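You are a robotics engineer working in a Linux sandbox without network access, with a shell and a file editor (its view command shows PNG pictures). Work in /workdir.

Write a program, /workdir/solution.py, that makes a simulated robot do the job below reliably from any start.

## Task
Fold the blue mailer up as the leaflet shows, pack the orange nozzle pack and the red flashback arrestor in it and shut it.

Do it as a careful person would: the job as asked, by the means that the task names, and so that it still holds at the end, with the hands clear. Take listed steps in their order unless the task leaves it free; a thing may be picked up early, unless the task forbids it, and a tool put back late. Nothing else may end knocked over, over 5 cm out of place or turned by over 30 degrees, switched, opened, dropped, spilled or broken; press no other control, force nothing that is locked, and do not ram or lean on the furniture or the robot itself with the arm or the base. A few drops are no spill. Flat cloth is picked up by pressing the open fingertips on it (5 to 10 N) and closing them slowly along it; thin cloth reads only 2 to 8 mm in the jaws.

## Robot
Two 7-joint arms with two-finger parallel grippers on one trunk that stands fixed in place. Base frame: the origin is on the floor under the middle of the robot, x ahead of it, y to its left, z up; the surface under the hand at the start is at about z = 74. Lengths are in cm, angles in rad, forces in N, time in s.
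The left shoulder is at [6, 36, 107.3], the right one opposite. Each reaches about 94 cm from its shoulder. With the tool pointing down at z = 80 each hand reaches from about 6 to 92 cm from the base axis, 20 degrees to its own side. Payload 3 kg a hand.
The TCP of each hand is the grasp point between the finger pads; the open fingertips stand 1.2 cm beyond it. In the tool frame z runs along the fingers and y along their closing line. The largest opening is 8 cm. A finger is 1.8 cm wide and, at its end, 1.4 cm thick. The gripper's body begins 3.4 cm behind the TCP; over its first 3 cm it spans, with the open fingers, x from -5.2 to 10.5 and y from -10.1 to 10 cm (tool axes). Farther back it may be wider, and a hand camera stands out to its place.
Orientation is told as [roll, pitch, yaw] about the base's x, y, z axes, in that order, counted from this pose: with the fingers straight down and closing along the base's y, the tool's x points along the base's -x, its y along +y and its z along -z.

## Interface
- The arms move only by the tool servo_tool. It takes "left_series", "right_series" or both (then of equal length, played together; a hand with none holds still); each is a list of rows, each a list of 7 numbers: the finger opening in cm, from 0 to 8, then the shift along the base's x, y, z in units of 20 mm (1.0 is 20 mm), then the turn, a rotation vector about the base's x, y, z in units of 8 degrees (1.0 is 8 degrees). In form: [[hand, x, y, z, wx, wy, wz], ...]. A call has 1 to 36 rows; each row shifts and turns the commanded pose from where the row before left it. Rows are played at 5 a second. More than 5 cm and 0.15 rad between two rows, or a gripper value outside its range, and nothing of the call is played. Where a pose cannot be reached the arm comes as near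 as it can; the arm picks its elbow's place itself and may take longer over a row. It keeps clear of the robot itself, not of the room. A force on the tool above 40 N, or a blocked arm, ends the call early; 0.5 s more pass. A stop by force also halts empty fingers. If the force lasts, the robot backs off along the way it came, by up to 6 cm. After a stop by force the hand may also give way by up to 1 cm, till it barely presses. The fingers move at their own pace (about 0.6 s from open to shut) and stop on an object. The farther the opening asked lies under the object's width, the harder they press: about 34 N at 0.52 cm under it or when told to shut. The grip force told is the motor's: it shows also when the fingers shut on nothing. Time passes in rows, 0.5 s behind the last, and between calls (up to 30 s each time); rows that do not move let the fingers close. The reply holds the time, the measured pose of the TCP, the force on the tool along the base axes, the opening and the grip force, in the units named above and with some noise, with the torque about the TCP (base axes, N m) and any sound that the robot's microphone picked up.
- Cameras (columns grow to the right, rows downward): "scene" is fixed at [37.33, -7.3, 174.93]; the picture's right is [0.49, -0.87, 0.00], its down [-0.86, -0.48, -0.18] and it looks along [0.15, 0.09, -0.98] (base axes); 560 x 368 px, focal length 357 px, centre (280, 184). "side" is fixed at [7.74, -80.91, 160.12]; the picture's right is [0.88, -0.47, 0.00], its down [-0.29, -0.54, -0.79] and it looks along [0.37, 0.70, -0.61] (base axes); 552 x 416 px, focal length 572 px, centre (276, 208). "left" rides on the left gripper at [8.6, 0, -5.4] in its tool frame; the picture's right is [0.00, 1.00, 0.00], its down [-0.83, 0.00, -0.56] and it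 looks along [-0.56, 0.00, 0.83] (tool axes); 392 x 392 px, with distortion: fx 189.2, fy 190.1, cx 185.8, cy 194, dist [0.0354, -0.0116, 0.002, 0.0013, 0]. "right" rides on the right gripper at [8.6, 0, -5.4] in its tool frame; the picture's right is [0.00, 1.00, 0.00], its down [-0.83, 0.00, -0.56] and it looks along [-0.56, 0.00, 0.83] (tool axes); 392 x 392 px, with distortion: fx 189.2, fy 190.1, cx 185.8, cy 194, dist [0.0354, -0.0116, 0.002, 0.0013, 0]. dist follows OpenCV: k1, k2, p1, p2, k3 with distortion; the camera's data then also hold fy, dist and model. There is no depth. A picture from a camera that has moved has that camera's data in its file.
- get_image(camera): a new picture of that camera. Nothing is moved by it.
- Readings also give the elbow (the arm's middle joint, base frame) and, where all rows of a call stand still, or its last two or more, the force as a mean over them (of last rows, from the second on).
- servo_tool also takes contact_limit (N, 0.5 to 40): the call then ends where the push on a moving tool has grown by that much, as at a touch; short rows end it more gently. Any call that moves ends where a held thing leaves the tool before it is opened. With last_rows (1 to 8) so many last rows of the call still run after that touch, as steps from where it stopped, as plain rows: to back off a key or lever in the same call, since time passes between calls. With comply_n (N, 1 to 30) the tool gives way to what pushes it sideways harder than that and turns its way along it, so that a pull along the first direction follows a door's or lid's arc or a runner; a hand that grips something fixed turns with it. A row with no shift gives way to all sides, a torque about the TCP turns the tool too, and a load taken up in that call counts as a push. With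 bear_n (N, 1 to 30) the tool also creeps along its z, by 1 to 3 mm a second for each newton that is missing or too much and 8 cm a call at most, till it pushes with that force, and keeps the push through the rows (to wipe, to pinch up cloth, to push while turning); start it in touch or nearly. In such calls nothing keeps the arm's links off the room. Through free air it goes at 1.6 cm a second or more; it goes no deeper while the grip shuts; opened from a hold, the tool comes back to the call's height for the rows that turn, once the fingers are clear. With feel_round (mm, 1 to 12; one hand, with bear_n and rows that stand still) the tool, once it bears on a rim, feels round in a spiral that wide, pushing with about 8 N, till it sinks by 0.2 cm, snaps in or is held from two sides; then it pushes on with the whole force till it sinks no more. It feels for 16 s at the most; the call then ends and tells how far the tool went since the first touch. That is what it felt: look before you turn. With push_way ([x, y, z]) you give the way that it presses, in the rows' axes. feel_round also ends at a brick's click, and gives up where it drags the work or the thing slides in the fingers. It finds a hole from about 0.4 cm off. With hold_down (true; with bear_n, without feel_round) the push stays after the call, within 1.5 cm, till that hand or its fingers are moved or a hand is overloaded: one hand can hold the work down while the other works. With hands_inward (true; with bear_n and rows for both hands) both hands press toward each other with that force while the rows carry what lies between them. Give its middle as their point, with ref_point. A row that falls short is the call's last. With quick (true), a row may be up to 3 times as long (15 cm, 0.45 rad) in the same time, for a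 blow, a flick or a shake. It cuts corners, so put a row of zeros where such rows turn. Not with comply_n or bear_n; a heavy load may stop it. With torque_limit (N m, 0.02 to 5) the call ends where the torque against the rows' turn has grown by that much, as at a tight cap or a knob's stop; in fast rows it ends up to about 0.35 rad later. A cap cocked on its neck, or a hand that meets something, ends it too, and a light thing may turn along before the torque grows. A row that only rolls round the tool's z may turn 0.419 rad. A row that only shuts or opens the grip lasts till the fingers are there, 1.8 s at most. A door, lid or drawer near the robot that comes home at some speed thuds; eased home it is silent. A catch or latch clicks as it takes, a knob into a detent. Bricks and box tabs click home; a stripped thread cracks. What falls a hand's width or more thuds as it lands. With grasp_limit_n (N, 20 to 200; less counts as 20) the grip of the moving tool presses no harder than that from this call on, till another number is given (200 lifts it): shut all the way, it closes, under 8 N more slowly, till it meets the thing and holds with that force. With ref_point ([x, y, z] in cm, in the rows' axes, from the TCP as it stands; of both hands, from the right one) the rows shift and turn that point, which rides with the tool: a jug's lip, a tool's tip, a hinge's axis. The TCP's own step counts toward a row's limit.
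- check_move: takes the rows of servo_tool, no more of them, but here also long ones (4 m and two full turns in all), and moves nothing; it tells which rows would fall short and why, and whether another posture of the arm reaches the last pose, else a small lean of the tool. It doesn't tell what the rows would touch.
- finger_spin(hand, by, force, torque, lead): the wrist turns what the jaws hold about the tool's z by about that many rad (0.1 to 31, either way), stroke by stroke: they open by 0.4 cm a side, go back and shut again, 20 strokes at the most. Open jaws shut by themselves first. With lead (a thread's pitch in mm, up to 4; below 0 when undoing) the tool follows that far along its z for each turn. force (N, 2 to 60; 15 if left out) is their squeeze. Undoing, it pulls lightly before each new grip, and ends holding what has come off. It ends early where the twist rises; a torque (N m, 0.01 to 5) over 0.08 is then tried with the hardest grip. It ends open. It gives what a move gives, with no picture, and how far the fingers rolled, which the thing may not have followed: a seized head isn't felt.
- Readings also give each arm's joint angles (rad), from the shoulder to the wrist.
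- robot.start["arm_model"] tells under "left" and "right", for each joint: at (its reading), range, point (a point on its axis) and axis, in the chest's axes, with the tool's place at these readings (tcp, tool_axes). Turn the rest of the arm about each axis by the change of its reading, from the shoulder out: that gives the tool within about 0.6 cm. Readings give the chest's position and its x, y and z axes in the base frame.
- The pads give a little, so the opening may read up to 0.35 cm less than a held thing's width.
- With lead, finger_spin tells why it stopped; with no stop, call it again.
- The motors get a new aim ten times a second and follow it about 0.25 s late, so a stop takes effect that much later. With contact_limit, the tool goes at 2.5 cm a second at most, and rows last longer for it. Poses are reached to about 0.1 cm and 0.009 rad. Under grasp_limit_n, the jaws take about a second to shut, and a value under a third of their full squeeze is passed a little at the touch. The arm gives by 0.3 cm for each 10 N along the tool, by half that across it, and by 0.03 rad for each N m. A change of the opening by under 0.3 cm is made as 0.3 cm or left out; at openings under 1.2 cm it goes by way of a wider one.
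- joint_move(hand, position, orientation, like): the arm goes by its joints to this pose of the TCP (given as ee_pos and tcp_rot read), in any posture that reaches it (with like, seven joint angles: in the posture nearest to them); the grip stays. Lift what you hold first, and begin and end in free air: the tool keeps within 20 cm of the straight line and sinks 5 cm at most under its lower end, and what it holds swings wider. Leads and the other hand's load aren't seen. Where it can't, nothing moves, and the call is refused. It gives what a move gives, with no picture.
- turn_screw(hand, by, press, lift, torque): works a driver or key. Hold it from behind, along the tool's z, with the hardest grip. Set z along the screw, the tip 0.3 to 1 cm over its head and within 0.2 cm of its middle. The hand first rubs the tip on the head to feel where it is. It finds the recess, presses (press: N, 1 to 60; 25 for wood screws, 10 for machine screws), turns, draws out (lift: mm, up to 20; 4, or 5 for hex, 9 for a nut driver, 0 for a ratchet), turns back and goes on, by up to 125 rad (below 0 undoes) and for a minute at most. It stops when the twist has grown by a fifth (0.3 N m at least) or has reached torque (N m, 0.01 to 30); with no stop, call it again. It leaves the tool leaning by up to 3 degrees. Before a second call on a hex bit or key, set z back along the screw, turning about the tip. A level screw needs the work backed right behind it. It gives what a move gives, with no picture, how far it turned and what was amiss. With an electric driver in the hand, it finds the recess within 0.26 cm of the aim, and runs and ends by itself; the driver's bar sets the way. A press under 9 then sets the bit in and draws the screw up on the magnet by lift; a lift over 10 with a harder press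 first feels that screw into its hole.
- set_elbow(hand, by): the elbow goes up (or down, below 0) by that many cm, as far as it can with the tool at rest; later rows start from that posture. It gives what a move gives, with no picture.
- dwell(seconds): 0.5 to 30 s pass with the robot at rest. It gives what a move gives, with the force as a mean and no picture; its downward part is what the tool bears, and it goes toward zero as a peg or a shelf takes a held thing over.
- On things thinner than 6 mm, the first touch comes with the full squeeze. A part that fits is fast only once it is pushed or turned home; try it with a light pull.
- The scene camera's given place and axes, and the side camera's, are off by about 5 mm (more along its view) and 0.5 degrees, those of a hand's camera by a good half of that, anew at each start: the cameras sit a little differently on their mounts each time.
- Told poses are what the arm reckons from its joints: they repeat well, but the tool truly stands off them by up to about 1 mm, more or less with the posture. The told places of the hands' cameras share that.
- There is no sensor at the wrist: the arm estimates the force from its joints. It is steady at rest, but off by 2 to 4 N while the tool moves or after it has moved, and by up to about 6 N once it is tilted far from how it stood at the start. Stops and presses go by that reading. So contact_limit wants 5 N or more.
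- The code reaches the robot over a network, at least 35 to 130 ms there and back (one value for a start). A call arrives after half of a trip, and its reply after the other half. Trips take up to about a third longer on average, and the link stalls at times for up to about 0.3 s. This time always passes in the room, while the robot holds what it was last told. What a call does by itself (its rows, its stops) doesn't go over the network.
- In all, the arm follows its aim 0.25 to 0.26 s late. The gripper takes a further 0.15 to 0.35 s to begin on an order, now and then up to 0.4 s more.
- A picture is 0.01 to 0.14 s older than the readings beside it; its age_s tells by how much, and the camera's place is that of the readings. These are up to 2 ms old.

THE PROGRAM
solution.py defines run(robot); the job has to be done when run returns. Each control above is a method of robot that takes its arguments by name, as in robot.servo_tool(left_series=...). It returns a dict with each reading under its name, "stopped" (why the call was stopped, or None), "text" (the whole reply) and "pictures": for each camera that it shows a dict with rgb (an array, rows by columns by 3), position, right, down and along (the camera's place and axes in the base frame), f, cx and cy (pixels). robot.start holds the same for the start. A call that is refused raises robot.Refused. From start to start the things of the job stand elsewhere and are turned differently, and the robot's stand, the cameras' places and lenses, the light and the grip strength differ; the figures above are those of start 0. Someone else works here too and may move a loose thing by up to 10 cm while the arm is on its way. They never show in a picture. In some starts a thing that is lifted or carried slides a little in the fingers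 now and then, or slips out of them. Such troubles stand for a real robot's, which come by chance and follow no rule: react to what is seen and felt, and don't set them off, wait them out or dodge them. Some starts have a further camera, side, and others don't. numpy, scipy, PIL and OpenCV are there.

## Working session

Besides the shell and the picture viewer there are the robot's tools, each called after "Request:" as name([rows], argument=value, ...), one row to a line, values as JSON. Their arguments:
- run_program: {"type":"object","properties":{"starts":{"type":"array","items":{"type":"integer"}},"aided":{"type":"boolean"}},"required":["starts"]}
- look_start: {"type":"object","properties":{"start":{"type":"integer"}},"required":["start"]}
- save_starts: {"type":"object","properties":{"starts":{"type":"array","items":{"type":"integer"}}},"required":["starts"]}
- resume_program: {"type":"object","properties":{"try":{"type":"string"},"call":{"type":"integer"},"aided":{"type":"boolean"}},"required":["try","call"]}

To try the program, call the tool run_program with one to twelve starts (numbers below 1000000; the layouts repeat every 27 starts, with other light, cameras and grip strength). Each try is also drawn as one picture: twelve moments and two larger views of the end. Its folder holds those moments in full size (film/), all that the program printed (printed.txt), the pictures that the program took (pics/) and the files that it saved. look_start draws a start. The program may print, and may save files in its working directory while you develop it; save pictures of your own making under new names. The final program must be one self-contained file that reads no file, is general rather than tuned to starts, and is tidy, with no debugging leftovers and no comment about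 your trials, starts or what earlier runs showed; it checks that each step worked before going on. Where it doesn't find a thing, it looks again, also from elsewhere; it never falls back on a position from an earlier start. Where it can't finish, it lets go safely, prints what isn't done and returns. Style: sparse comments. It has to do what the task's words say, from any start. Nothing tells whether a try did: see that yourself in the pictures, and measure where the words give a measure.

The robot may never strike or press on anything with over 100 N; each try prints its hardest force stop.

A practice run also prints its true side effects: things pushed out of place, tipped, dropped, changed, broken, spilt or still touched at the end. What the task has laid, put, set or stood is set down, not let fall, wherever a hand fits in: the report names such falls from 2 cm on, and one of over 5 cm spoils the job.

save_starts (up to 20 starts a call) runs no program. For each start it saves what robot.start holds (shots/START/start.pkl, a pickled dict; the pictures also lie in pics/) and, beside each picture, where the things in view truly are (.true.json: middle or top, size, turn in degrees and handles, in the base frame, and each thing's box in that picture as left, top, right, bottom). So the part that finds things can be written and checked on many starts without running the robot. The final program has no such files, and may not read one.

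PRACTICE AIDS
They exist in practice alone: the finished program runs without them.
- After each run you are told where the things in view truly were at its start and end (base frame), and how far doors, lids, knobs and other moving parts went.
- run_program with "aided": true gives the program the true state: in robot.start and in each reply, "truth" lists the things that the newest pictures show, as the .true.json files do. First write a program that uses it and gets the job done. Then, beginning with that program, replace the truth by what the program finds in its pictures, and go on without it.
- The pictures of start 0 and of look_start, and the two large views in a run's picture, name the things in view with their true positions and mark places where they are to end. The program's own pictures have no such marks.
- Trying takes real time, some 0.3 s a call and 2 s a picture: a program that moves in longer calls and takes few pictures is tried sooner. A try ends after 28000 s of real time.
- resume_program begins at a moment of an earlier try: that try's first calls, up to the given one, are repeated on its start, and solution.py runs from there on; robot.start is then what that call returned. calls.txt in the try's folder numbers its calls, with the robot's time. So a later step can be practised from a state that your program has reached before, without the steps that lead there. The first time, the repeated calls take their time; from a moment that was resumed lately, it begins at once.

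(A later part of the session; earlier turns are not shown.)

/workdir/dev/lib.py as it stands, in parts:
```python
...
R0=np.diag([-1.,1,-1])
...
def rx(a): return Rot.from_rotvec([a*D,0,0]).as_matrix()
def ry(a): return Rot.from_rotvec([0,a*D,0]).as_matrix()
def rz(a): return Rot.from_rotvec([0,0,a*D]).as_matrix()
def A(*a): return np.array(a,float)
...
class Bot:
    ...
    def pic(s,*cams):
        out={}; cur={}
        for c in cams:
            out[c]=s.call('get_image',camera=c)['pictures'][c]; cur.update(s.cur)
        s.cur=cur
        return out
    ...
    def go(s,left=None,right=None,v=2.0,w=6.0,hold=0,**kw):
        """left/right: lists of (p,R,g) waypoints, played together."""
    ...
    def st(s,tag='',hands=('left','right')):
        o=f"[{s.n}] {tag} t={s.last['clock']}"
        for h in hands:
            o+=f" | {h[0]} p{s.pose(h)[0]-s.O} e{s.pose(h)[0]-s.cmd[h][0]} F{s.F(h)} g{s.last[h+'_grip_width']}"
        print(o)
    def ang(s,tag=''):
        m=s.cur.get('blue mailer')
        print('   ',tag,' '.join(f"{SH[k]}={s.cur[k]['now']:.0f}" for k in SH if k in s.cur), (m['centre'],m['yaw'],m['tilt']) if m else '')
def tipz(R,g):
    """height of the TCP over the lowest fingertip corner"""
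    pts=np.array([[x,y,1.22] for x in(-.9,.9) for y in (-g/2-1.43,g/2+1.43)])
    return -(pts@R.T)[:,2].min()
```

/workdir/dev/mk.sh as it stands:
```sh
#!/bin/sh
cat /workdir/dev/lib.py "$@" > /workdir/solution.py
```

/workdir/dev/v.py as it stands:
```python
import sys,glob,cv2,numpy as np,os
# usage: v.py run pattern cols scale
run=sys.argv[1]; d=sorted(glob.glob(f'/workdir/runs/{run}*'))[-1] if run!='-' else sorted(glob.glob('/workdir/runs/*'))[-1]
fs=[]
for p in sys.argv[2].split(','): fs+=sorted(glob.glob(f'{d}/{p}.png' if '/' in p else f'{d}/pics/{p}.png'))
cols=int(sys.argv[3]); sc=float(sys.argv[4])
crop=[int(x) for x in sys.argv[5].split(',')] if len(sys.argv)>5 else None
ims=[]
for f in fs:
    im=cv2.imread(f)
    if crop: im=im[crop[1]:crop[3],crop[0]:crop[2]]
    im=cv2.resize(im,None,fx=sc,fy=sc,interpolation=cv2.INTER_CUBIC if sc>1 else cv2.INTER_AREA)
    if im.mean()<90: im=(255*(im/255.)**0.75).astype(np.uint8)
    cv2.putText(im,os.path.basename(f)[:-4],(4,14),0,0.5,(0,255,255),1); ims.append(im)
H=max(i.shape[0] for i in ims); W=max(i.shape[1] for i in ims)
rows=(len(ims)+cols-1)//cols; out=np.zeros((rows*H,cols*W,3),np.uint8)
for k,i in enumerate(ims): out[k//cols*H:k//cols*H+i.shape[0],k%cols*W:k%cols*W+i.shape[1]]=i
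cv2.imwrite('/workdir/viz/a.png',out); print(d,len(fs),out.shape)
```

```bash
cd /workdir; head -7 runs/008*/printed.txt|cut -c1-170; python3 dev/v.py 008 '00[1-9]*left,0[1-9]*right' 3 1.4
```

```text
[11] l hold t=19.2 | l p[0.05 5.99 1.79] e[ 0.05 -0.01  0.48] F[-3.13  1.35 12.31] g7.98 | r p[-9.5  -7.05  3.04] e[ 0.   -0.05  0.04] F[ 0.25 -0.06  0.54] g8.01
     F=0 B=0 lFe=0 lBe=0 lO=0 lT=-0 lI=-0 lW=0 rFe=-0 rO=-0 rT=-0 rI=-0 ([47.5, 8.0, 74.1], -90.0, 0)
[13] down t=21.2 | l p[0.05 5.99 1.79] e[ 0.05 -0.01  0.48] F[-3.04  1.35 12.21] g7.98 | r p[-9.19 -7.08  1.56] e[ 0.01 -0.08  0.03] F[ 0.22 -0.41  0.35] g8.01
[14] bear t=23.2 | l p[0.17 6.07 1.78] e[0.17 0.07 0.47] F[-1.24  1.68 11.46] g8.01 | r p[-8.02 -7.16  1.49] e[0. 0. 0.] F[-3.98 -1.44  1.4 ] g8.01
     F=0 B=0 lFe=0 lBe=0 lO=0 lT=-0 lI=-0 rFe=0 rBe=0 rO=0 rT=-0 rI=-0 ([47.8, 8.1, 74.1], -89.0, 0)
[16] up t=24.4 | r p[-7.78 -7.17  1.53] e[0. 0. 0.] F[-6.5 -3.7  1. ] g8.01
     F=0 B=-0 lFe=0 lBe=0 lO=0 lT=-0 lI=-0 rFe=0 rBe=0 rO=0 rT=-0 rI=-0 ([48.0, 8.2, 74.1], -88.0, 0)
/workdir/runs/008_start0 4 (1098, 1647, 3)
```

View /workdir/viz/a.png

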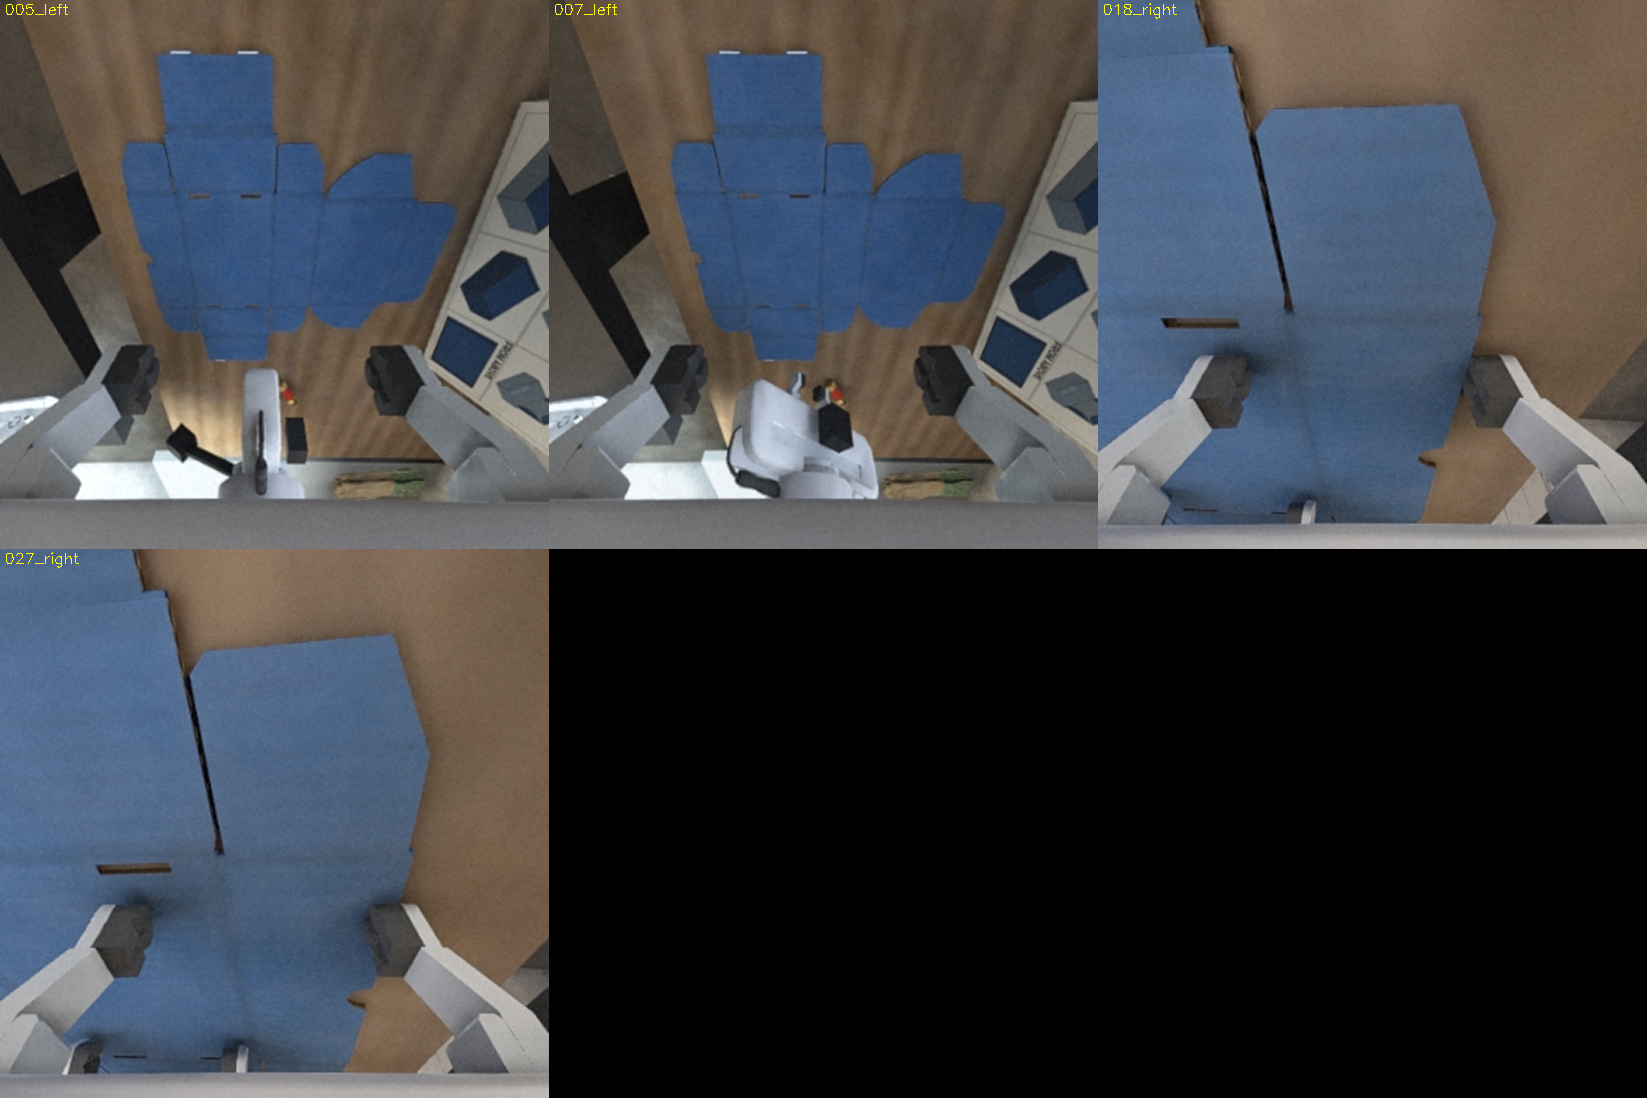

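```bash
cd /workdir; cat > dev/e5.py <<'E'
def run(robot):
    b=Bot(robot); c=b.tr['blue mailer']['centre']; O=b.O=A(c[0],c[1],74.0)
    Rl=rx(-40)@rz(-90)@R0; Rr=rx(15)@ry(-2.5)@rz(90)@R0
    b.go(left=(O+A(0,8,20),Rl,8),right=(O+A(-10,-9,15),Rr,8),v=3)
    zl=tipz(Rl,8)+0.3
    b.go(left=(O+A(0,4,zl+1),),right=(O+A(-9.2,-4,3),),hold=2)
    b.go(left=(O+A(0,4,zl-0.9),),v=0.3,hold=3); b.st('l hold'); 
    b.pic('scene'); b.ang()
    z=tipz(Rr,8)
    b.go(right=(O+A(-9.0,-4,z+0.03),),v=0.5,hold=3); b.st('down')
    x0=-12.45+4.05
    for dx in (0,0.2,0.4,0.6):
        b.go(right=(O+A(x0+dx,-4,z+0.03),),v=0.2,hold=3); b.st('push')
    b.ang()
    for a in (2,4,6,10,15,20,25,30,35,40):
        b.go(right=(O+A(x0+0.6+a*0.01+6.3*(1-np.cos(a*D)),-4,z+0.03+6.3*np.sin(a*D)),),v=0.15,hold=2); b.st(f'up {a}',['right']); b.ang()
    b.pic('right')
E
sed -i "s/for k in SH if k in s.cur)/for k in SH if k in s.cur and abs(s.cur[k]['now'])>0.5)/" dev/lib.py; dev/mk.sh dev/e5.py
```

```text
(no output)
```

Request:
run_program(starts=[0], aided=true)

```text
start 0: the program ran to its end; ended at 34 s after 20 calls; force stops 0; side effects: mailer is still touched; mailer left side is still touched; picture: runs/009_start0/film.png
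truly, at the start (base frame, cm): blue mailer middle [47.5, 8.0, 74.1], turned -90.0 degrees; orange nozzle pack middle [52.2, 41.3, 74.9], turned 89.0 degrees; blue mailer inside top [47.9, 8.0, 74.3], turned -90.0 degrees; red flashback arrestor middle [57.6, -24.7, 75.0], turned -64.0 degrees; blue mailer left inner wall middle [47.5, 27.9, 74.1], turned to 0.0 degrees (shut 90.0, open 0.0); blue mailer left wall top middle [47.5, 24.5, 74.1], turned to 0.0 degrees (shut 90.0, open 0.0); blue mailer right wall top middle [47.5, -8.5, 74.1], turned to 0.0 degrees (shut 90.0, open 0.0); blue mailer right outer wall middle [47.5, -5.0, 74.1], turned to 0.0 degrees (shut 90.0, open 0.0); blue mailer right inner wall middle [47.5, -11.9, 74.1], turned to 0.0 degrees (shut 90.0, open 0.0); blue mailer left outer wall middle [47.5, 21.0, 74.1], turned to 0.0 degrees (shut 90.0, open 0.0); blue mailer left front ear middle [38.3, 20.3, 74.1], turned to -0.0 degrees (shut 90.0, open 0.0); blue mailer right back ear middle [56.7, -4.2, 74.1], turned to 0.0 degrees (shut 90.0, open 0.0); blue mailer right front ear middle [38.3, -4.2, 74.1], turned to -0.0 degrees (shut 90.0, open 0.0); blue mailer left back ear middle [56.7, 20.3, 74.1], turned to 0.0 degrees (shut 90.0, open 0.0); blue mailer back wall middle [56.8, 8.0, 74.1], turned to -0.0 degrees (shut 90.0, open 0.0); blue mailer front wall middle [38.2, 8.0, 74.1], turned to 0.0 degrees (shut 90.0, open 0.0)
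truly, at the end (base frame, cm): blue mailer middle [47.9, 8.2, 74.1], turned -89.0 degrees; orange nozzle pack middle [52.2, 41.3, 74.9], turned 89.0 degrees; blue mailer inside top [48.3, 8.2, 74.3], turned -89.0 degrees; red flashback arrestor middle [57.6, -24.7, 75.0], turned -64.0 degrees; blue mailer front wall middle [38.6, 8.0, 74.2], turned to 1.1 degrees (shut 90.0, open 0.0); blue mailer left outer wall middle [47.6, 21.2, 74.1], turned to -0.1 degrees (shut 90.0, open 0.0); blue mailer back wall middle [57.2, 8.4, 74.2], turned to 0.0 degrees (shut 90.0, open 0.0); blue mailer right front ear middle [39.0, -4.3, 74.2], turned to 0.0 degrees (shut 90.0, open 0.0); blue mailer right outer wall middle [48.2, -4.8, 74.2], turned to -0.0 degrees (shut 90.0, open 0.0); blue mailer left front ear middle [38.5, 20.2, 74.2], turned to 0.0 degrees (shut 90.0, open 0.0); blue mailer left back ear middle [56.8, 20.6, 74.1], turned to 0.0 degrees (shut 90.0, open 0.0); blue mailer left wall top middle [47.6, 24.6, 74.1], turned to 0.7 degrees (shut 90.0, open 0.0); blue mailer right wall top middle [48.3, -8.3, 74.2], turned to -0.0 degrees (shut 90.0, open 0.0); blue mailer left inner wall middle [47.5, 28.1, 74.2], turned to -0.0 degrees (shut 90.0, open 0.0); blue mailer right inner wall middle [48.4, -11.7, 74.2], turned to -0.0 degrees (shut 90.0, open 0.0); blue mailer right back ear middle [57.4, -3.9, 74.2], turned to -0.0 degrees (shut 90.0, open 0.0)
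truly, parts that move: blue mailer left inner wall turns from 90 (shut) to 0 (open) degrees: 0 at the start, 0 to 0 on the way, -0 at the end; blue mailer left wall top turns from 90 (shut) to 0 (open) degrees: 0 at the start, 0 to 0.7 on the way, 0.7 at the end; blue mailer right wall top turns from 90 (shut) to 0 (open) degrees: 0 at the start, 0 to 0 on the way, -0 at the end; blue mailer right outer wall turns from 90 (shut) to 0 (open) degrees: 0 at the start, 0 to 0 on the way, -0 at the end; blue mailer right inner wall turns from 90 (shut) to 0 (open) degrees: 0 at the start, 0 to 0 on the way, -0 at the end; blue mailer left outer wall turns from 90 (shut) to 0 (open) degrees: 0 at the start, -0.1 to 0 on the way, -0.1 at the end; blue mailer left front ear turns from 90 (shut) to 0 (open) degrees: -0 at the start, -0 to -0 on the way, 0 at the end; blue mailer right back ear turns from 90 (shut) to 0 (open) degrees: 0 at the start, 0 to 0 on the way, -0 at the end
[3] l hold t=9.5 | l p[0.17 3.85 1.82] e[ 0.17 -0.15  0.91] F[-5.79 -2.44 27.3 ] g8.01 | r p[-9.3  -3.95  3.07] e[-0.1   0.05  0.07] F[-0.34 -0.46  1.78] g8.01
     lT=1 ([47.5, 8.0, 74.1], -90.0, 0)
[5] down t=11.4 | l p[0.18 3.86 1.82] e[ 0.18 -0.14  0.91] F[-5.67 -2.48 27.34] g8.01 | r p[-9.1  -3.91  1.73] e[-0.1   0.09  0.06] F[ 0.17  0.92 -0.14] g8.01
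[6] push t=13.2 | l p[0.18 3.86 1.82] e[ 0.18 -0.14  0.91] F[-5.44 -2.37 27.19] g8.01 | r p[-8.51 -3.93  1.71] e[-0.11  0.07  0.04] F[-1.08 -0.44  0.27] g8.01
[7] push t=14.6 | l p[0.25 3.91 1.82] e[ 0.25 -0.09  0.91] F[-3.46 -2.83 26.53] g8.01 | r p[-8.4  -3.94  1.71] e[-0.2   0.06  0.04] F[-4.59 -1.81 -0.15] g8.01
[8] push t=16.0 | l p[0.29 3.94 1.82] e[ 0.29 -0.06  0.91] F[-2.06 -2.77 25.92] g7.98 | r p[-8.27 -3.97  1.71] e[-0.27  0.03  0.04] F[-5.65 -2.82  0.37] g8.01
[9] push t=17.4 | l p[0.32 3.99 1.82] e[ 0.32 -0.01  0.91] F[-1.94 -1.09 25.29] g7.98 | r p[-8.08 -3.99  1.68] e[-0.28  0.01  0.01] F[-5.85 -2.79  1.05] g8.01
     lT=1 ([47.8, 8.1, 74.1], -89.0, 0)
[10] up 2 t=18.8 | r p[-8.04 -4.01  1.85] e[-0.26 -0.01 -0.04] F[-5.85 -2.87  0.11] g8.01
     F=1 lT=1 ([47.9, 8.1, 74.1], -89.0, 0)
[11] up 4 t=20.2 | r p[-7.82 -3.91  2.22] e[-0.08  0.09  0.11] F[-0.66 -0.31 -0.72] g8.01
     F=1 lT=1 ([47.9, 8.2, 74.1], -89.0, 0)
[12] up 6 t=21.6 | r p[-7.82 -3.93  2.37] e[-0.11  0.07  0.04] F[ 1.36  1.65 -0.17] g8.01
     F=1 lT=1 ([47.9, 8.2, 74.1], -89.0, 0)
[13] up 10 t=23.2 | r p[-7.66 -3.86  2.81] e[-0.06  0.14  0.05] F[-1.45 -0.03 -0.31] g8.01
     F=1 lT=1 ([47.9, 8.2, 74.1], -89.0, 0)
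[14] up 15 t=25.1 | r p[-7.53 -3.95  3.42] e[-0.09  0.05  0.12] F[-0.82  0.39 -0.03] g8.01
     F=1 lT=1 ([47.9, 8.2, 74.1], -89.0, 0)
[15] up 20 t=27.0 | r p[-7.29 -3.94  3.85] e[-0.07  0.06  0.03] F[ 0.72  0.6  -1.21] g8.01
     F=1 lT=1 ([47.9, 8.2, 74.1], -89.0, 0)
[16] up 25 t=28.8 | r p[-7.02 -3.94  4.38] e[-0.06  0.06  0.05] F[-0.15  0.17  0.72] g8.01
     F=1 lT=1 ([47.9, 8.2, 74.1], -89.0, 0)
[17] up 30 t=30.6 | r p[-6.7  -3.91  4.87] e[-0.04  0.09  0.05] F[-0.93  0.04 -0.2 ] g8.01
     F=1 lT=1 ([47.9, 8.2, 74.1], -89.0, 0)
[18] up 35 t=32.4 | r p[-6.34 -3.95  5.31] e[-0.03  0.05  0.03] F[ 0.65  1.15 -1.38] g8.01
     F=1 lT=1 ([47.9, 8.2, 74.1], -89.0, 0)
[19] up 40 t=34.2 | r p[-5.99 -3.9   5.81] e[-0.06  0.1   0.09] F[-0.2  -0.38 -0.67] g8.01
     F=1 lT=1 ([47.9, 8.2, 74.1], -89.0, 0)
```

```bash
cd /workdir; cat > dev/e5.py <<'E'
def run(robot):
    b=Bot(robot); c=b.tr['blue mailer']['centre']; O=b.O=A(c[0],c[1],74.0)
    Rl=rx(-30)@rz(-90)@R0
    b.go(left=(O+A(0,8,20),Rl,8),right=(O+A(-10,-9,15),rx(15)@ry(-2.5)@rz(90)@R0,8),v=3)
    zl=tipz(Rl,8)+0.3
    b.go(left=(O+A(0,4,zl+1),),hold=2)
    b.go(left=(O+A(0,4,zl-0.9),),v=0.3,hold=3); b.st('l hold'); 
    b.pic('scene'); b.ang()
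    for name,Rr,g,pt,y,pre,v in (('pad',rx(10)@ry(-2.5)@rz(90)@R0,8,None,-4,0.6,0.7),('back',rx(10)@rz(90)@R0,0,None,-4,0.6,0.7),('pad',rx(10)@ry(-2.5)@rz(90)@R0,8,None,-4,1.0,0.7),('side',rx(10)@R0,0,None,-4,0.8,0.7)):
        m=b.tr['blue mailer']; c=m['centre']; yaw=m['yaw']+90; O=b.O=A(c[0],c[1],74.0); Q=rz(yaw); Rr=Q@Rr
        x0=-12.45+{'pad':4.05,'back':-1.43,'side':-0.9}[name]; z=tipz(Rr,g)+0.03
        b.go(right=[(O+Q@A(x0-1,y,6),Rr,g),(O+Q@A(x0-0.6,y,z+0.5),),(O+Q@A(x0-0.6,y,z),)],v=1,hold=2); b.st(name)
        b.go(right=(O+Q@A(x0+pre,y,z),),v=0.3,hold=2); b.st('push'); b.ang()
        b.go(right=[(O+Q@A(x0+pre+a*0.015+6.3*(1-np.cos(a*D)),y,z+6.3*np.sin(a*D)),) for a in (6,12,18,24)],v=1); b.st('up'); b.ang()
        b.go(right=(None,),hold=5); b.st('stay',['right']); b.ang()
        b.go(right=(b.cmd['right'][0]+A(-2.5,0,1),)); b.ang('rel')
E
dev/mk.sh dev/e5.py
```

```text
(no output)
```

Request:
run_program(starts=[0], aided=true)

```text
start 0: the program ran to its end; ended at 50 s after 24 calls; force stops 1, the hardest at 40 N; side effects: mailer is still touched; mailer front is still touched; picture: runs/010_start0/film.png
truly, at the start (base frame, cm): blue mailer middle [47.5, 8.0, 74.1], turned -90.0 degrees; orange nozzle pack middle [52.2, 41.3, 74.9], turned 89.0 degrees; blue mailer inside top [47.9, 8.0, 74.3], turned -90.0 degrees; red flashback arrestor middle [57.6, -24.7, 75.0], turned -64.0 degrees; blue mailer left inner wall middle [47.5, 27.9, 74.1], turned to 0.0 degrees (shut 90.0, open 0.0); blue mailer left wall top middle [47.5, 24.5, 74.1], turned to 0.0 degrees (shut 90.0, open 0.0); blue mailer right wall top middle [47.5, -8.5, 74.1], turned to 0.0 degrees (shut 90.0, open 0.0); blue mailer right outer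 wall middle [47.5, -5.0, 74.1], turned to 0.0 degrees (shut 90.0, open 0.0); blue mailer right inner wall middle [47.5, -11.9, 74.1], turned to 0.0 degrees (shut 90.0, open 0.0); blue mailer left outer wall middle [47.5, 21.0, 74.1], turned to 0.0 degrees (shut 90.0, open 0.0); blue mailer left front ear middle [38.3, 20.3, 74.1], turned to -0.0 degrees (shut 90.0, open 0.0); blue mailer right back ear middle [56.7, -4.2, 74.1], turned to 0.0 degrees (shut 90.0, open 0.0); blue mailer right front ear middle [38.3, -4.2, 74.1], turned to -0.0 degrees (shut 90.0, open 0.0); blue mailer left back ear middle [56.7, 20.3, 74.1], turned to 0.0 degrees (shut 90.0, open 0.0); blue mailer back wall middle [56.8, 8.0, 74.1], turned to -0.0 degrees (shut 90.0, open 0.0); blue mailer front wall middle [38.2, 8.0, 74.1], turned to 0.0 degrees (shut 90.0, open 0.0)
truly, at the end (base frame, cm): blue mailer middle [50.0, 8.5, 74.1], turned -83.0 degrees; orange nozzle pack middle [52.2, 41.3, 74.9], turned 89.0 degrees; blue mailer inside top [50.4, 8.6, 74.3], turned -83.0 degrees; red flashback arrestor middle [57.6, -24.7, 75.0], turned -64.0 degrees; blue mailer front wall middle [40.8, 7.4, 74.2], turned to 0.4 degrees (shut 90.0, open 0.0); blue mailer left outer wall middle [48.4, 21.4, 74.2], turned to 0.0 degrees (shut 90.0, open 0.0); blue mailer left front ear middle [39.4, 19.5, 74.2], turned to 0.0 degrees (shut 90.0, open 0.0); blue mailer right front ear middle [42.4, -4.8, 74.2], turned to 0.0 degrees (shut 90.0, open 0.0); blue mailer back wall middle [59.3, 9.6, 74.1], turned to -0.0 degrees (shut 90.0, open 0.0); blue mailer left wall top middle [48.0, 24.9, 74.2], turned to -0.0 degrees (shut 90.0, open 0.0); blue mailer left back ear middle [57.6, 21.8, 74.2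], turned to 0.0 degrees (shut 90.0, open 0.0); blue mailer left inner wall middle [47.6, 28.3, 74.2], turned to -0.0 degrees (shut 90.0, open 0.0); blue mailer right outer wall middle [51.6, -4.4, 74.2], turned to 0.0 degrees (shut 90.0, open 0.0); blue mailer right back ear middle [60.6, -2.5, 74.2], turned to 0.0 degrees (shut 90.0, open 0.0); blue mailer right wall top middle [52.0, -7.9, 74.2], turned to -0.0 degrees (shut 90.0, open 0.0); blue mailer lid middle [68.3, 10.8, 74.1], turned to 0.0 degrees (shut 90.0, open 0.0)
truly, parts that move: blue mailer left inner wall turns from 90 (shut) to 0 (open) degrees: 0 at the start, 0 to 0 on the way, -0 at the end; blue mailer left wall top turns from 90 (shut) to 0 (open) degrees: 0 at the start, 0 to 0 on the way, -0 at the end; blue mailer right wall top turns from 90 (shut) to 0 (open) degrees: 0 at the start, 0 to 0 on the way, -0 at the end; blue mailer right outer wall turns from 90 (shut) to 0 (open) degrees: 0 at the start, 0 to 0 on the way, 0 at the end; blue mailer right inner wall turns from 90 (shut) to 0 (open) degrees: 0 at the start, 0 to 0 on the way, -0 at the end; blue mailer left outer wall turns from 90 (shut) to 0 (open) degrees: 0 at the start, 0 to 0 on the way, 0 at the end; blue mailer left front ear turns from 90 (shut) to 0 (open) degrees: -0 at the start, -0 to -0 on the way, 0 at the end; blue mailer right back ear turns from 90 (shut) to 0 (open) degrees: 0 at the start, 0 to 0 on the way, 0 at the end
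 0.06 -0.02  0.89] F[-0.4  1.2  3.3] g8.01 | r p[-6.93 -3.98  4.24] e[-0.03  0.02  0.06] F[ 0.1 -0.5  0.4] g8.01
      ([47.9, 8.1, 74.1], -89.0, 0)
[8] stay t=18.3 | r p[-6.94 -3.99  4.22] e[-0.04  0.01  0.04] F[ 0.12 -0.45  0.36] g8.01
      ([47.9, 8.1, 74.1], -89.0, 0)
    rel  ([47.9, 8.1, 74.1], -89.0, 0)
[10] back t=22.7 | l p[-0.33  3.88  1.81] e[ 0.07 -0.02  0.9 ] F[-1.65  0.79  3.49] g8.01 | r p[-14.5   -4.28   1.42] e[-0.09 -0.03  0.03] F[ 0.74 -0.78  0.32] g0.0
[11] push t=24.5 | l p[-0.32  3.88  1.81] e[ 0.08 -0.02  0.9 ] F[-0.83  1.14  3.39] g7.98 | r p[-13.26  -4.22   1.44] e[-0.05  0.01  0.05] F[-1.29 -0.71 -0.16] g0.0
      ([48.3, 8.2, 74.2], -88.0, 0)
[12] up t=25.9 | l p[-0.34  3.87  1.81] e[ 0.06 -0.03  0.9 ] F[-1.3  0.8  3.3] g8.01 | r p[-12.35  -4.18   3.96] e[-0.05  0.04  0.01] F[ 0.3 -0.1  0.3] g0.0
     F=1 ([48.3, 8.2, 74.1], -88.0, 0)
[13] stay t=27.7 | r p[-12.36  -4.17   3.95] e[-0.06  0.05 -0.  ] F[ 0.34 -0.01  0.3 ] g0.0
     F=1 ([48.3, 8.2, 74.1], -88.0, 0)
    rel F=1 ([48.3, 8.2, 74.1], -88.0, 0)
[15] pad t=32.1 | l p[-0.74  3.78  1.81] e[ 0.06 -0.02  0.9 ] F[-1.65  0.93  3.33] g8.01 | r p[-8.89 -4.31  1.69] e[-0.04  0.    0.07] F[ 0.18  1.63 -1.56] g8.01
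[16] push t=34.3 | l p[-0.72  3.78  1.81] e[ 0.08 -0.02  0.9 ] F[-1.    1.04  3.35] g7.98 | r p[-7.31 -4.22  1.63] e[-0.05  0.04  0.01] F[-1.03 -0.2  -0.52] g8.01
     F=1 ([49.2, 8.3, 74.2], -86.0, 0)
[17] up t=35.7 | l p[-0.74  3.78  1.81] e[ 0.06 -0.02  0.9 ] F[-1.6  1.3  3.3] g8.01 | r p[-6.4  -4.2   4.24] e[-0.05  0.02  0.06] F[ 0.3 -0.1 -0.4] g8.01
     F=1 ([49.3, 8.4, 74.1], -85.0, 0)
[18] stay t=37.5 | r p[-6.41 -4.22  4.21] e[-0.06  0.    0.03] F[ 0.3  -0.06 -0.37] g8.01
     F=1 ([49.3, 8.4, 74.1], -85.0, 0)
    rel F=1 ([49.3, 8.4, 74.1], -85.0, 0)
[20] side t=43.7 | l p[-1.73  3.58  1.81] e[ 0.07 -0.02  0.9 ] F[-1.25  1.48  3.37] g8.01 | r p[-13.53  -5.1    1.52] e[0.02 0.1  0.04] F[1.19 0.05 0.13] g0.0
[21] push t=45.7 | l p[-1.72  3.58  1.81] e[ 0.08 -0.02  0.9 ] F[-0.61  1.56  3.1 ] g7.98 | r p[-12.16  -5.01   1.49] e[-0.01  0.07  0.01] F[-0.6   0.05  0.31] g0.0
      ([50.0, 8.5, 74.1], -83.0, 0)
[22] up t=47.3 | l p[-1.73  3.58  1.81] e[ 0.07 -0.02  0.9 ] F[-0.6  1.8  3.2] g7.98 | r p[-11.22  -4.95   4.06] e[0.03 0.05 0.02] F[-0.4  0.6  0.7] g0.0
     F=1 ([50.0, 8.5, 74.1], -83.0, 0)
[23] stay t=49.1 | r p[-11.22  -4.96   4.04] e[ 0.03  0.04 -0.  ] F[-0.27  0.55  0.77] g0.0
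     F=1 ([50.0, 8.5, 74.1], -83.0, 0)
    rel  ([50.0, 8.5, 74.1], -83.0, 0)
```

```bash
cd /workdir; head -8 runs/010*/printed.txt|cut -c1-190
```

```text
[3] l hold t=9.2 | l p[-0.04  3.94  1.78] e[-0.04 -0.06  0.87] F[-5.92  0.42 26.27] g8.01 | r p[-10.11  -9.08  15.09] e[-0.11 -0.08  0.09] F[-0.13  1.17 -1.43] g8.01
      ([47.5, 8.0, 74.1], -90.0, 0)
[5] pad t=13.4 | l p[-0.03  3.94  1.78] e[-0.03 -0.06  0.87] F[-5.66  0.36 26.14] g8.01 | r p[-9.2  -4.14  1.67] e[-0.2  -0.14  0.05] F[0.93 0.24 0.59] g8.01
  STOP stopped in row 6 (left hand): the force on the tool passed its limit at 40 N (the readings
[6] push t=15.1 | l p[0.07 4.   1.81] e[0.07 0.   0.9 ] F[-5.67  2.53 28.67] g8.01 | r p[-8.29 -4.18  1.59] e[0. 0. 0.] F[-4.65 -3.1  -1.31] g8.01
      ([47.7, 8.1, 74.1], -89.0, 0)
[7] up t=16.5 | l p[0.06 3.98 1.8 ] e[ 0.06 -0.02  0.89] F[-0.4  1.2  3.3] g8.01 | r p[-6.93 -3.98  4.24] e[-0.03  0.02  0.06] F[ 0.1 -0.5  0.4] g8.01
      ([47.9, 8.1, 74.1], -89.0, 0)
```

```bash
cd /workdir; cat > dev/e5.py <<'E'
def run(robot):
    b=Bot(robot); c=b.tr['blue mailer']['centre']; O=b.O=A(c[0],c[1],74.0)
    Rl=rx(-28)@rz(-90)@R0
    b.go(left=(O+A(0,8,20),Rl,8),right=(O+A(-14,-4,15),R0,0),v=3)
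    zl=tipz(Rl,8)+0.3
    b.go(left=(O+A(0,4,zl+1),),hold=2)
    b.go(left=(O+A(0,4,zl-0.55),),v=0.3,hold=3); b.st('l hold'); 
    b.pic('scene'); b.ang()
    for name,Rr,g,off,pt,d,L,pre in (('front',R0,0,0.9,A(-12.45,-2,0),A(1,0,0),6.3,0.6),('side',rx(2.5)@R0,8,-4.05,A(0,-23,0),A(0,1,0),13.2,0.5),('wing',R0,0,1.43,A(19.5,-14.2,0),A(0,1,0),5.5,0.3)):
        m=b.tr['blue mailer']; c=m['centre']; yaw=m['yaw']+90; O=b.O=A(c[0],c[1],74.0); Q=rz(yaw); Rr=Q@Rr
        P=O+Q@(pt-d*off)+A(0,0,tipz(Rr,g)-0.05); d=Q@d
        b.go(right=[(P-d+A(0,0,7),Rr,g),(P-0.6*d+A(0,0,.5),),(P-0.6*d,)],v=1.5,hold=2); b.st(name)
        b.go(right=(P+pre*d,),v=0.3,hold=2); b.st('push'); b.ang()
        b.go(right=[(P+d*(pre+h*0.15+L-np.sqrt(L*L-h*h))+A(0,0,h),) for h in (.6,1.2,1.8,2.4)],v=1); b.st('up'); b.ang()
        b.go(right=(None,),hold=5); b.st('stay',['right']); b.ang()
        b.go(right=[(b.cmd['right'][0]-2.5*d+A(0,0,1),),(b.cmd['right'][0]-2.5*d+A(0,0,5),)]); b.ang('rel')
E
dev/mk.sh dev/e5.py
```

```text
(no output)
```

Request:
run_program(starts=[0], aided=true)

```text
start 0: the program ran to its end; ended at 42 s after 19 calls; force stops 1, the hardest at 40 N; side effects: mailer is still touched; picture: runs/011_start0/film.png
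truly, at the start (base frame, cm): blue mailer middle [47.5, 8.0, 74.1], turned -90.0 degrees; orange nozzle pack middle [52.2, 41.3, 74.9], turned 89.0 degrees; blue mailer inside top [47.9, 8.0, 74.3], turned -90.0 degrees; red flashback arrestor middle [57.6, -24.7, 75.0], turned -64.0 degrees; blue mailer left inner wall middle [47.5, 27.9, 74.1], turned to 0.0 degrees (shut 90.0, open 0.0); blue mailer left wall top middle [47.5, 24.5, 74.1], turned to 0.0 degrees (shut 90.0, open 0.0); blue mailer right wall top middle [47.5, -8.5, 74.1], turned to 0.0 degrees (shut 90.0, open 0.0); blue mailer right outer wall middle [47.5, -5.0, 74.1], turned to 0.0 degrees (shut 90.0, open 0.0); blue mailer right inner wall middle [47.5, -11.9, 74.1], turned to 0.0 degrees (shut 90.0, open 0.0); blue mailer left outer wall middle [47.5, 21.0, 74.1], turned to 0.0 degrees (shut 90.0, open 0.0); blue mailer left front ear middle [38.3, 20.3, 74.1], turned to -0.0 degrees (shut 90.0, open 0.0); blue mailer right back ear middle [56.7, -4.2, 74.1], turned to 0.0 degrees (shut 90.0, open 0.0); blue mailer right front ear middle [38.3, -4.2, 74.1], turned to -0.0 degrees (shut 90.0, open 0.0); blue mailer left back ear middle [56.7, 20.3, 74.1], turned to 0.0 degrees (shut 90.0, open 0.0); blue mailer back wall middle [56.8, 8.0, 74.1], turned to -0.0 degrees (shut 90.0, open 0.0); blue mailer front wall middle [38.2, 8.0, 74.1], turned to 0.0 degrees (shut 90.0, open 0.0)
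truly, at the end (base frame, cm): blue mailer middle [48.1, 8.7, 74.1], turned -89.0 degrees; orange nozzle pack middle [52.2, 41.3, 74.9], turned 89.0 degrees; blue mailer inside top [48.5, 8.7, 74.3], turned -89.0 degrees; red flashback arrestor middle [57.6, -24.7, 75.0], turned -64.0 degrees; blue mailer front wall middle [38.8, 8.5, 74.2], turned to 0.4 degrees (shut 90.0, open 0.0); blue mailer left outer wall middle [47.8, 21.7, 74.2], turned to 0.0 degrees (shut 90.0, open 0.0); blue mailer back wall middle [57.4, 8.9, 74.1], turned to -0.0 degrees (shut 90.0, open 0.0); blue mailer right lid wing middle [66.8, -1.9, 74.2], turned to 0.7 degrees (shut 90.0, open 0.0); blue mailer left front ear middle [38.6, 20.8, 74.2], turned to 0.0 degrees (shut 90.0, open 0.0); blue mailer left back ear middle [57.0, 21.1, 74.2], turned to 0.0 degrees (shut 90.0, open 0.0); blue mailer left wall top middle [47.7, 25.2, 74.2], turned to -0.0 degrees (shut 90.0, open 0.0); blue mailer right back ear middle [57.5, -3.3, 74.2], turned to 0.0 degrees (shut 90.0, open 0.0); blue mailer right outer wall middle [48.3, -4.3, 74.2], turned to 0.4 degrees (shut 90.0, open 0.0); blue mailer left inner wall middle [47.7, 28.6, 74.2], turned to -0.0 degrees (shut 90.0, open 0.0); blue mailer right front ear middle [39.1, -3.7, 74.2], turned to 0.0 degrees (shut 90.0, open 0.0); blue mailer lid middle [66.5, 9.1, 74.1], turned to 0.0 degrees (shut 90.0, open 0.0)
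truly, parts that move: blue mailer left inner wall turns from 90 (shut) to 0 (open) degrees: 0 at the start, 0 to 0 on the way, -0 at the end; blue mailer left wall top turns from 90 (shut) to 0 (open) degrees: 0 at the start, 0 to 0 on the way, -0 at the end; blue mailer right wall top turns from 90 (shut) to 0 (open) degrees: 0 at the start, 0 to 0.1 on the way, 0.1 at the end; blue mailer right outer wall turns from 90 (shut) to 0 (open) degrees: 0 at the start, 0 to 0.7 on the way, 0.4 at the end; blue mailer right inner wall turns from 90 (shut) to 0 (open) degrees: 0 at the start, 0 to 0 on the way, 0 at the end; blue mailer left outer wall turns from 90 (shut) to 0 (open) degrees: 0 at the start, 0 to 0 on the way, 0 at the end; blue mailer left front ear turns from 90 (shut) to 0 (open) degrees: -0 at the start, -0 to -0 on the way, 0 at the end; blue mailer right back ear turns from 90 (shut) to 0 (open) degrees: 0 at the start, 0 to 0 on the way, 0 at the end
[3] l hold t=9.1 | l p[0.   3.97 1.75] e[ 0.   -0.03  0.5 ] F[-3.    1.19 17.13] g8.01 | r p[-14.09  -3.92  15.08] e[-0.09  0.08  0.08] F[-0.17  0.39 -0.85] g0.0
      ([47.5, 8.0, 74.1], -90.0, 0)
[5] front t=12.4 | l p[0.   3.96 1.76] e[ 0.   -0.04  0.51] F[-2.82  1.08 17.14] g8.01 | r p[-14.08  -1.93   1.23] e[-0.13  0.07  0.06] F[-0.5  -0.7   1.09] g0.0
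  STOP stopped in row 6 (left hand): the force on the tool passed its limit at 40 N (the readings
[6] push t=14.0 | l p[0.06 4.02 1.82] e[0.06 0.02 0.57] F[ 2.37  0.98 10.9 ] g8.01 | r p[-13.14  -1.98   1.23] e[0. 0. 0.] F[-12.03  -6.52  19.99] g0.0
      ([47.8, 8.1, 74.1], -89.0, 0)
[7] up t=15.4 | l p[0.08 3.99 1.82] e[ 0.08 -0.01  0.57] F[0.6 1.  2. ] g8.01 | r p[-11.95  -2.02   3.54] e[-0.04 -0.02 -0.03] F[-0.4 -0.2 -0.6] g0.0
      ([48.0, 8.1, 74.1], -89.0, 0)
[8] stay t=17.2 | r p[-11.94  -2.02   3.53] e[-0.03 -0.02 -0.04] F[-0.25 -0.29 -0.41] g0.0
      ([48.0, 8.1, 74.1], -89.0, 0)
    rel  ([48.0, 8.1, 74.1], -89.0, 0)
[10] side t=24.0 | l p[-0.43  3.9   1.82] e[0.07 0.   0.57] F[-1.06  0.71  1.13] g8.01 | r p[  0.29 -19.59   1.44] e[-0.05 -0.04  0.03] F[-1.58 -0.77  2.52] g7.98
[11] push t=25.8 | l p[-0.44  3.89  1.82] e[ 0.06 -0.01  0.57] F[-0.81  0.6   0.84] g8.01 | r p[  0.25 -18.6    1.44] e[-0.07 -0.15  0.03] F[-0.25 -1.9   2.98] g8.01
      ([48.1, 8.4, 74.1], -89.0, 0)
[12] up t=27.2 | l p[-0.43  3.9   1.82] e[0.07 0.   0.57] F[-1.2  0.5  0.9] g8.01 | r p[  0.29 -18.04   3.78] e[-0.02 -0.17 -0.03] F[-0.6 -0.8  0.1] g8.01
     rO=1 ([48.1, 8.6, 74.2], -89.0, 0)
[13] stay t=29.0 | r p[  0.29 -18.03   3.77] e[-0.02 -0.16 -0.04] F[-0.67 -0.77  0.12] g8.01
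     rO=1 ([48.1, 8.6, 74.2], -89.0, 0)
    rel rO=1 ([48.1, 8.6, 74.1], -89.0, 0)
[15] wing t=35.4 | l p[-0.54  3.4   1.82] e[0.06 0.   0.57] F[-1.64  0.94 -0.63] g8.01 | r p[ 19.84 -15.98   1.23] e[ 0.06 -0.09  0.06] F[-1.39 -2.29  2.65] g0.0
[16] push t=37.1 | l p[-0.54  3.39  1.82] e[ 0.06 -0.01  0.57] F[-1.68  0.98 -0.58] g8.01 | r p[ 19.8  -15.12   1.23] e[ 0.04 -0.13  0.06] F[ 0.62 -3.77  3.79] g0.0
     rO=1 ([48.1, 8.6, 74.2], -89.0, 0)
[17] up t=38.5 | l p[-0.53  3.39  1.82] e[ 0.07 -0.01  0.57] F[-2.2  1.   0.2] g8.01 | r p[ 19.8  -14.14   3.48] e[ 0.05 -0.06 -0.09] F[-0.3 -1.3 -0.4] g0.0
     rW=1 ([48.1, 8.7, 74.1], -89.0, 0)
[18] stay t=40.3 | r p[ 19.81 -14.15   3.47] e[ 0.06 -0.07 -0.1 ] F[-0.29 -1.33 -0.34] g0.0
     rW=1 ([48.1, 8.7, 74.1], -89.0, 0)
    rel rW=1 ([48.1, 8.7, 74.1], -89.0, 0)
```

```bash
cd /workdir; cat > dev/e5.py <<'E'
def run(robot):
    b=Bot(robot); c=b.tr['blue mailer']['centre']; O=b.O=A(c[0],c[1],74.0)
    b.pic('scene')
    for name,Rr,g,off,pt,d,L,pre,hp,Rl in (('side',rx(2.5)@R0,8,-4.05,A(0,-23,0),A(0,1,0),13.2,0.4,A(0,4,0),rz(-90)@R0),('wing',R0,0,1.43,A(19.5,-14.2,0),A(0,1,0),5.5,0.3,A(14,6,0),rz(-90)@R0),('front',R0,0,0.9,A(-12.45,-3,0),A(1,0,0),6.3,0.6,A(14,1,0),R0)):
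        m=b.tr['blue mailer']; c=m['centre']; yaw=m['yaw']+90; O=b.O=A(c[0],c[1],74.0); Q=rz(yaw); Rr=Q@Rr
        P=O+Q@(pt-d*off)+A(0,0,tipz(Rr,g)-0.0); d=Q@d
        b.go(left=(b.cmd['left'][0]+A(0,0,4),),right=(b.cmd['right'][0]+A(0,0,2),))
        b.go(left=[(O+hp+A(0,0,6),Rl,8),(O+hp+A(0,0,2),)],right=(P-d+A(0,0,7),Rr,g),v=3,hold=1)
        b.go(left=(O+hp+A(0,0,1.52-0.5),),v=0.3,hold=2)
        b.go(right=[(P-0.6*d+A(0,0,.5),),(P-0.6*d,)],v=1.5,hold=2); b.st(name)
        b.go(right=(P+pre*d,),v=0.2,hold=2); b.st('push'); b.ang()
        b.go(right=[(P+d*(pre+h*0.15+L-np.sqrt(L*L-h*h))+A(0,0,h),) for h in (.6,1.2,1.8,2.4)],v=1); b.st('up'); b.ang()
        b.go(right=(None,),hold=5); b.st('stay',['right']); b.ang()
        b.go(right=[(b.cmd['right'][0]-2.5*d+A(0,0,1),),(b.cmd['right'][0]-2.5*d+A(0,0,5),)]); b.ang('rel')
E
dev/mk.sh dev/e5.py
```

```text
(no output)
```

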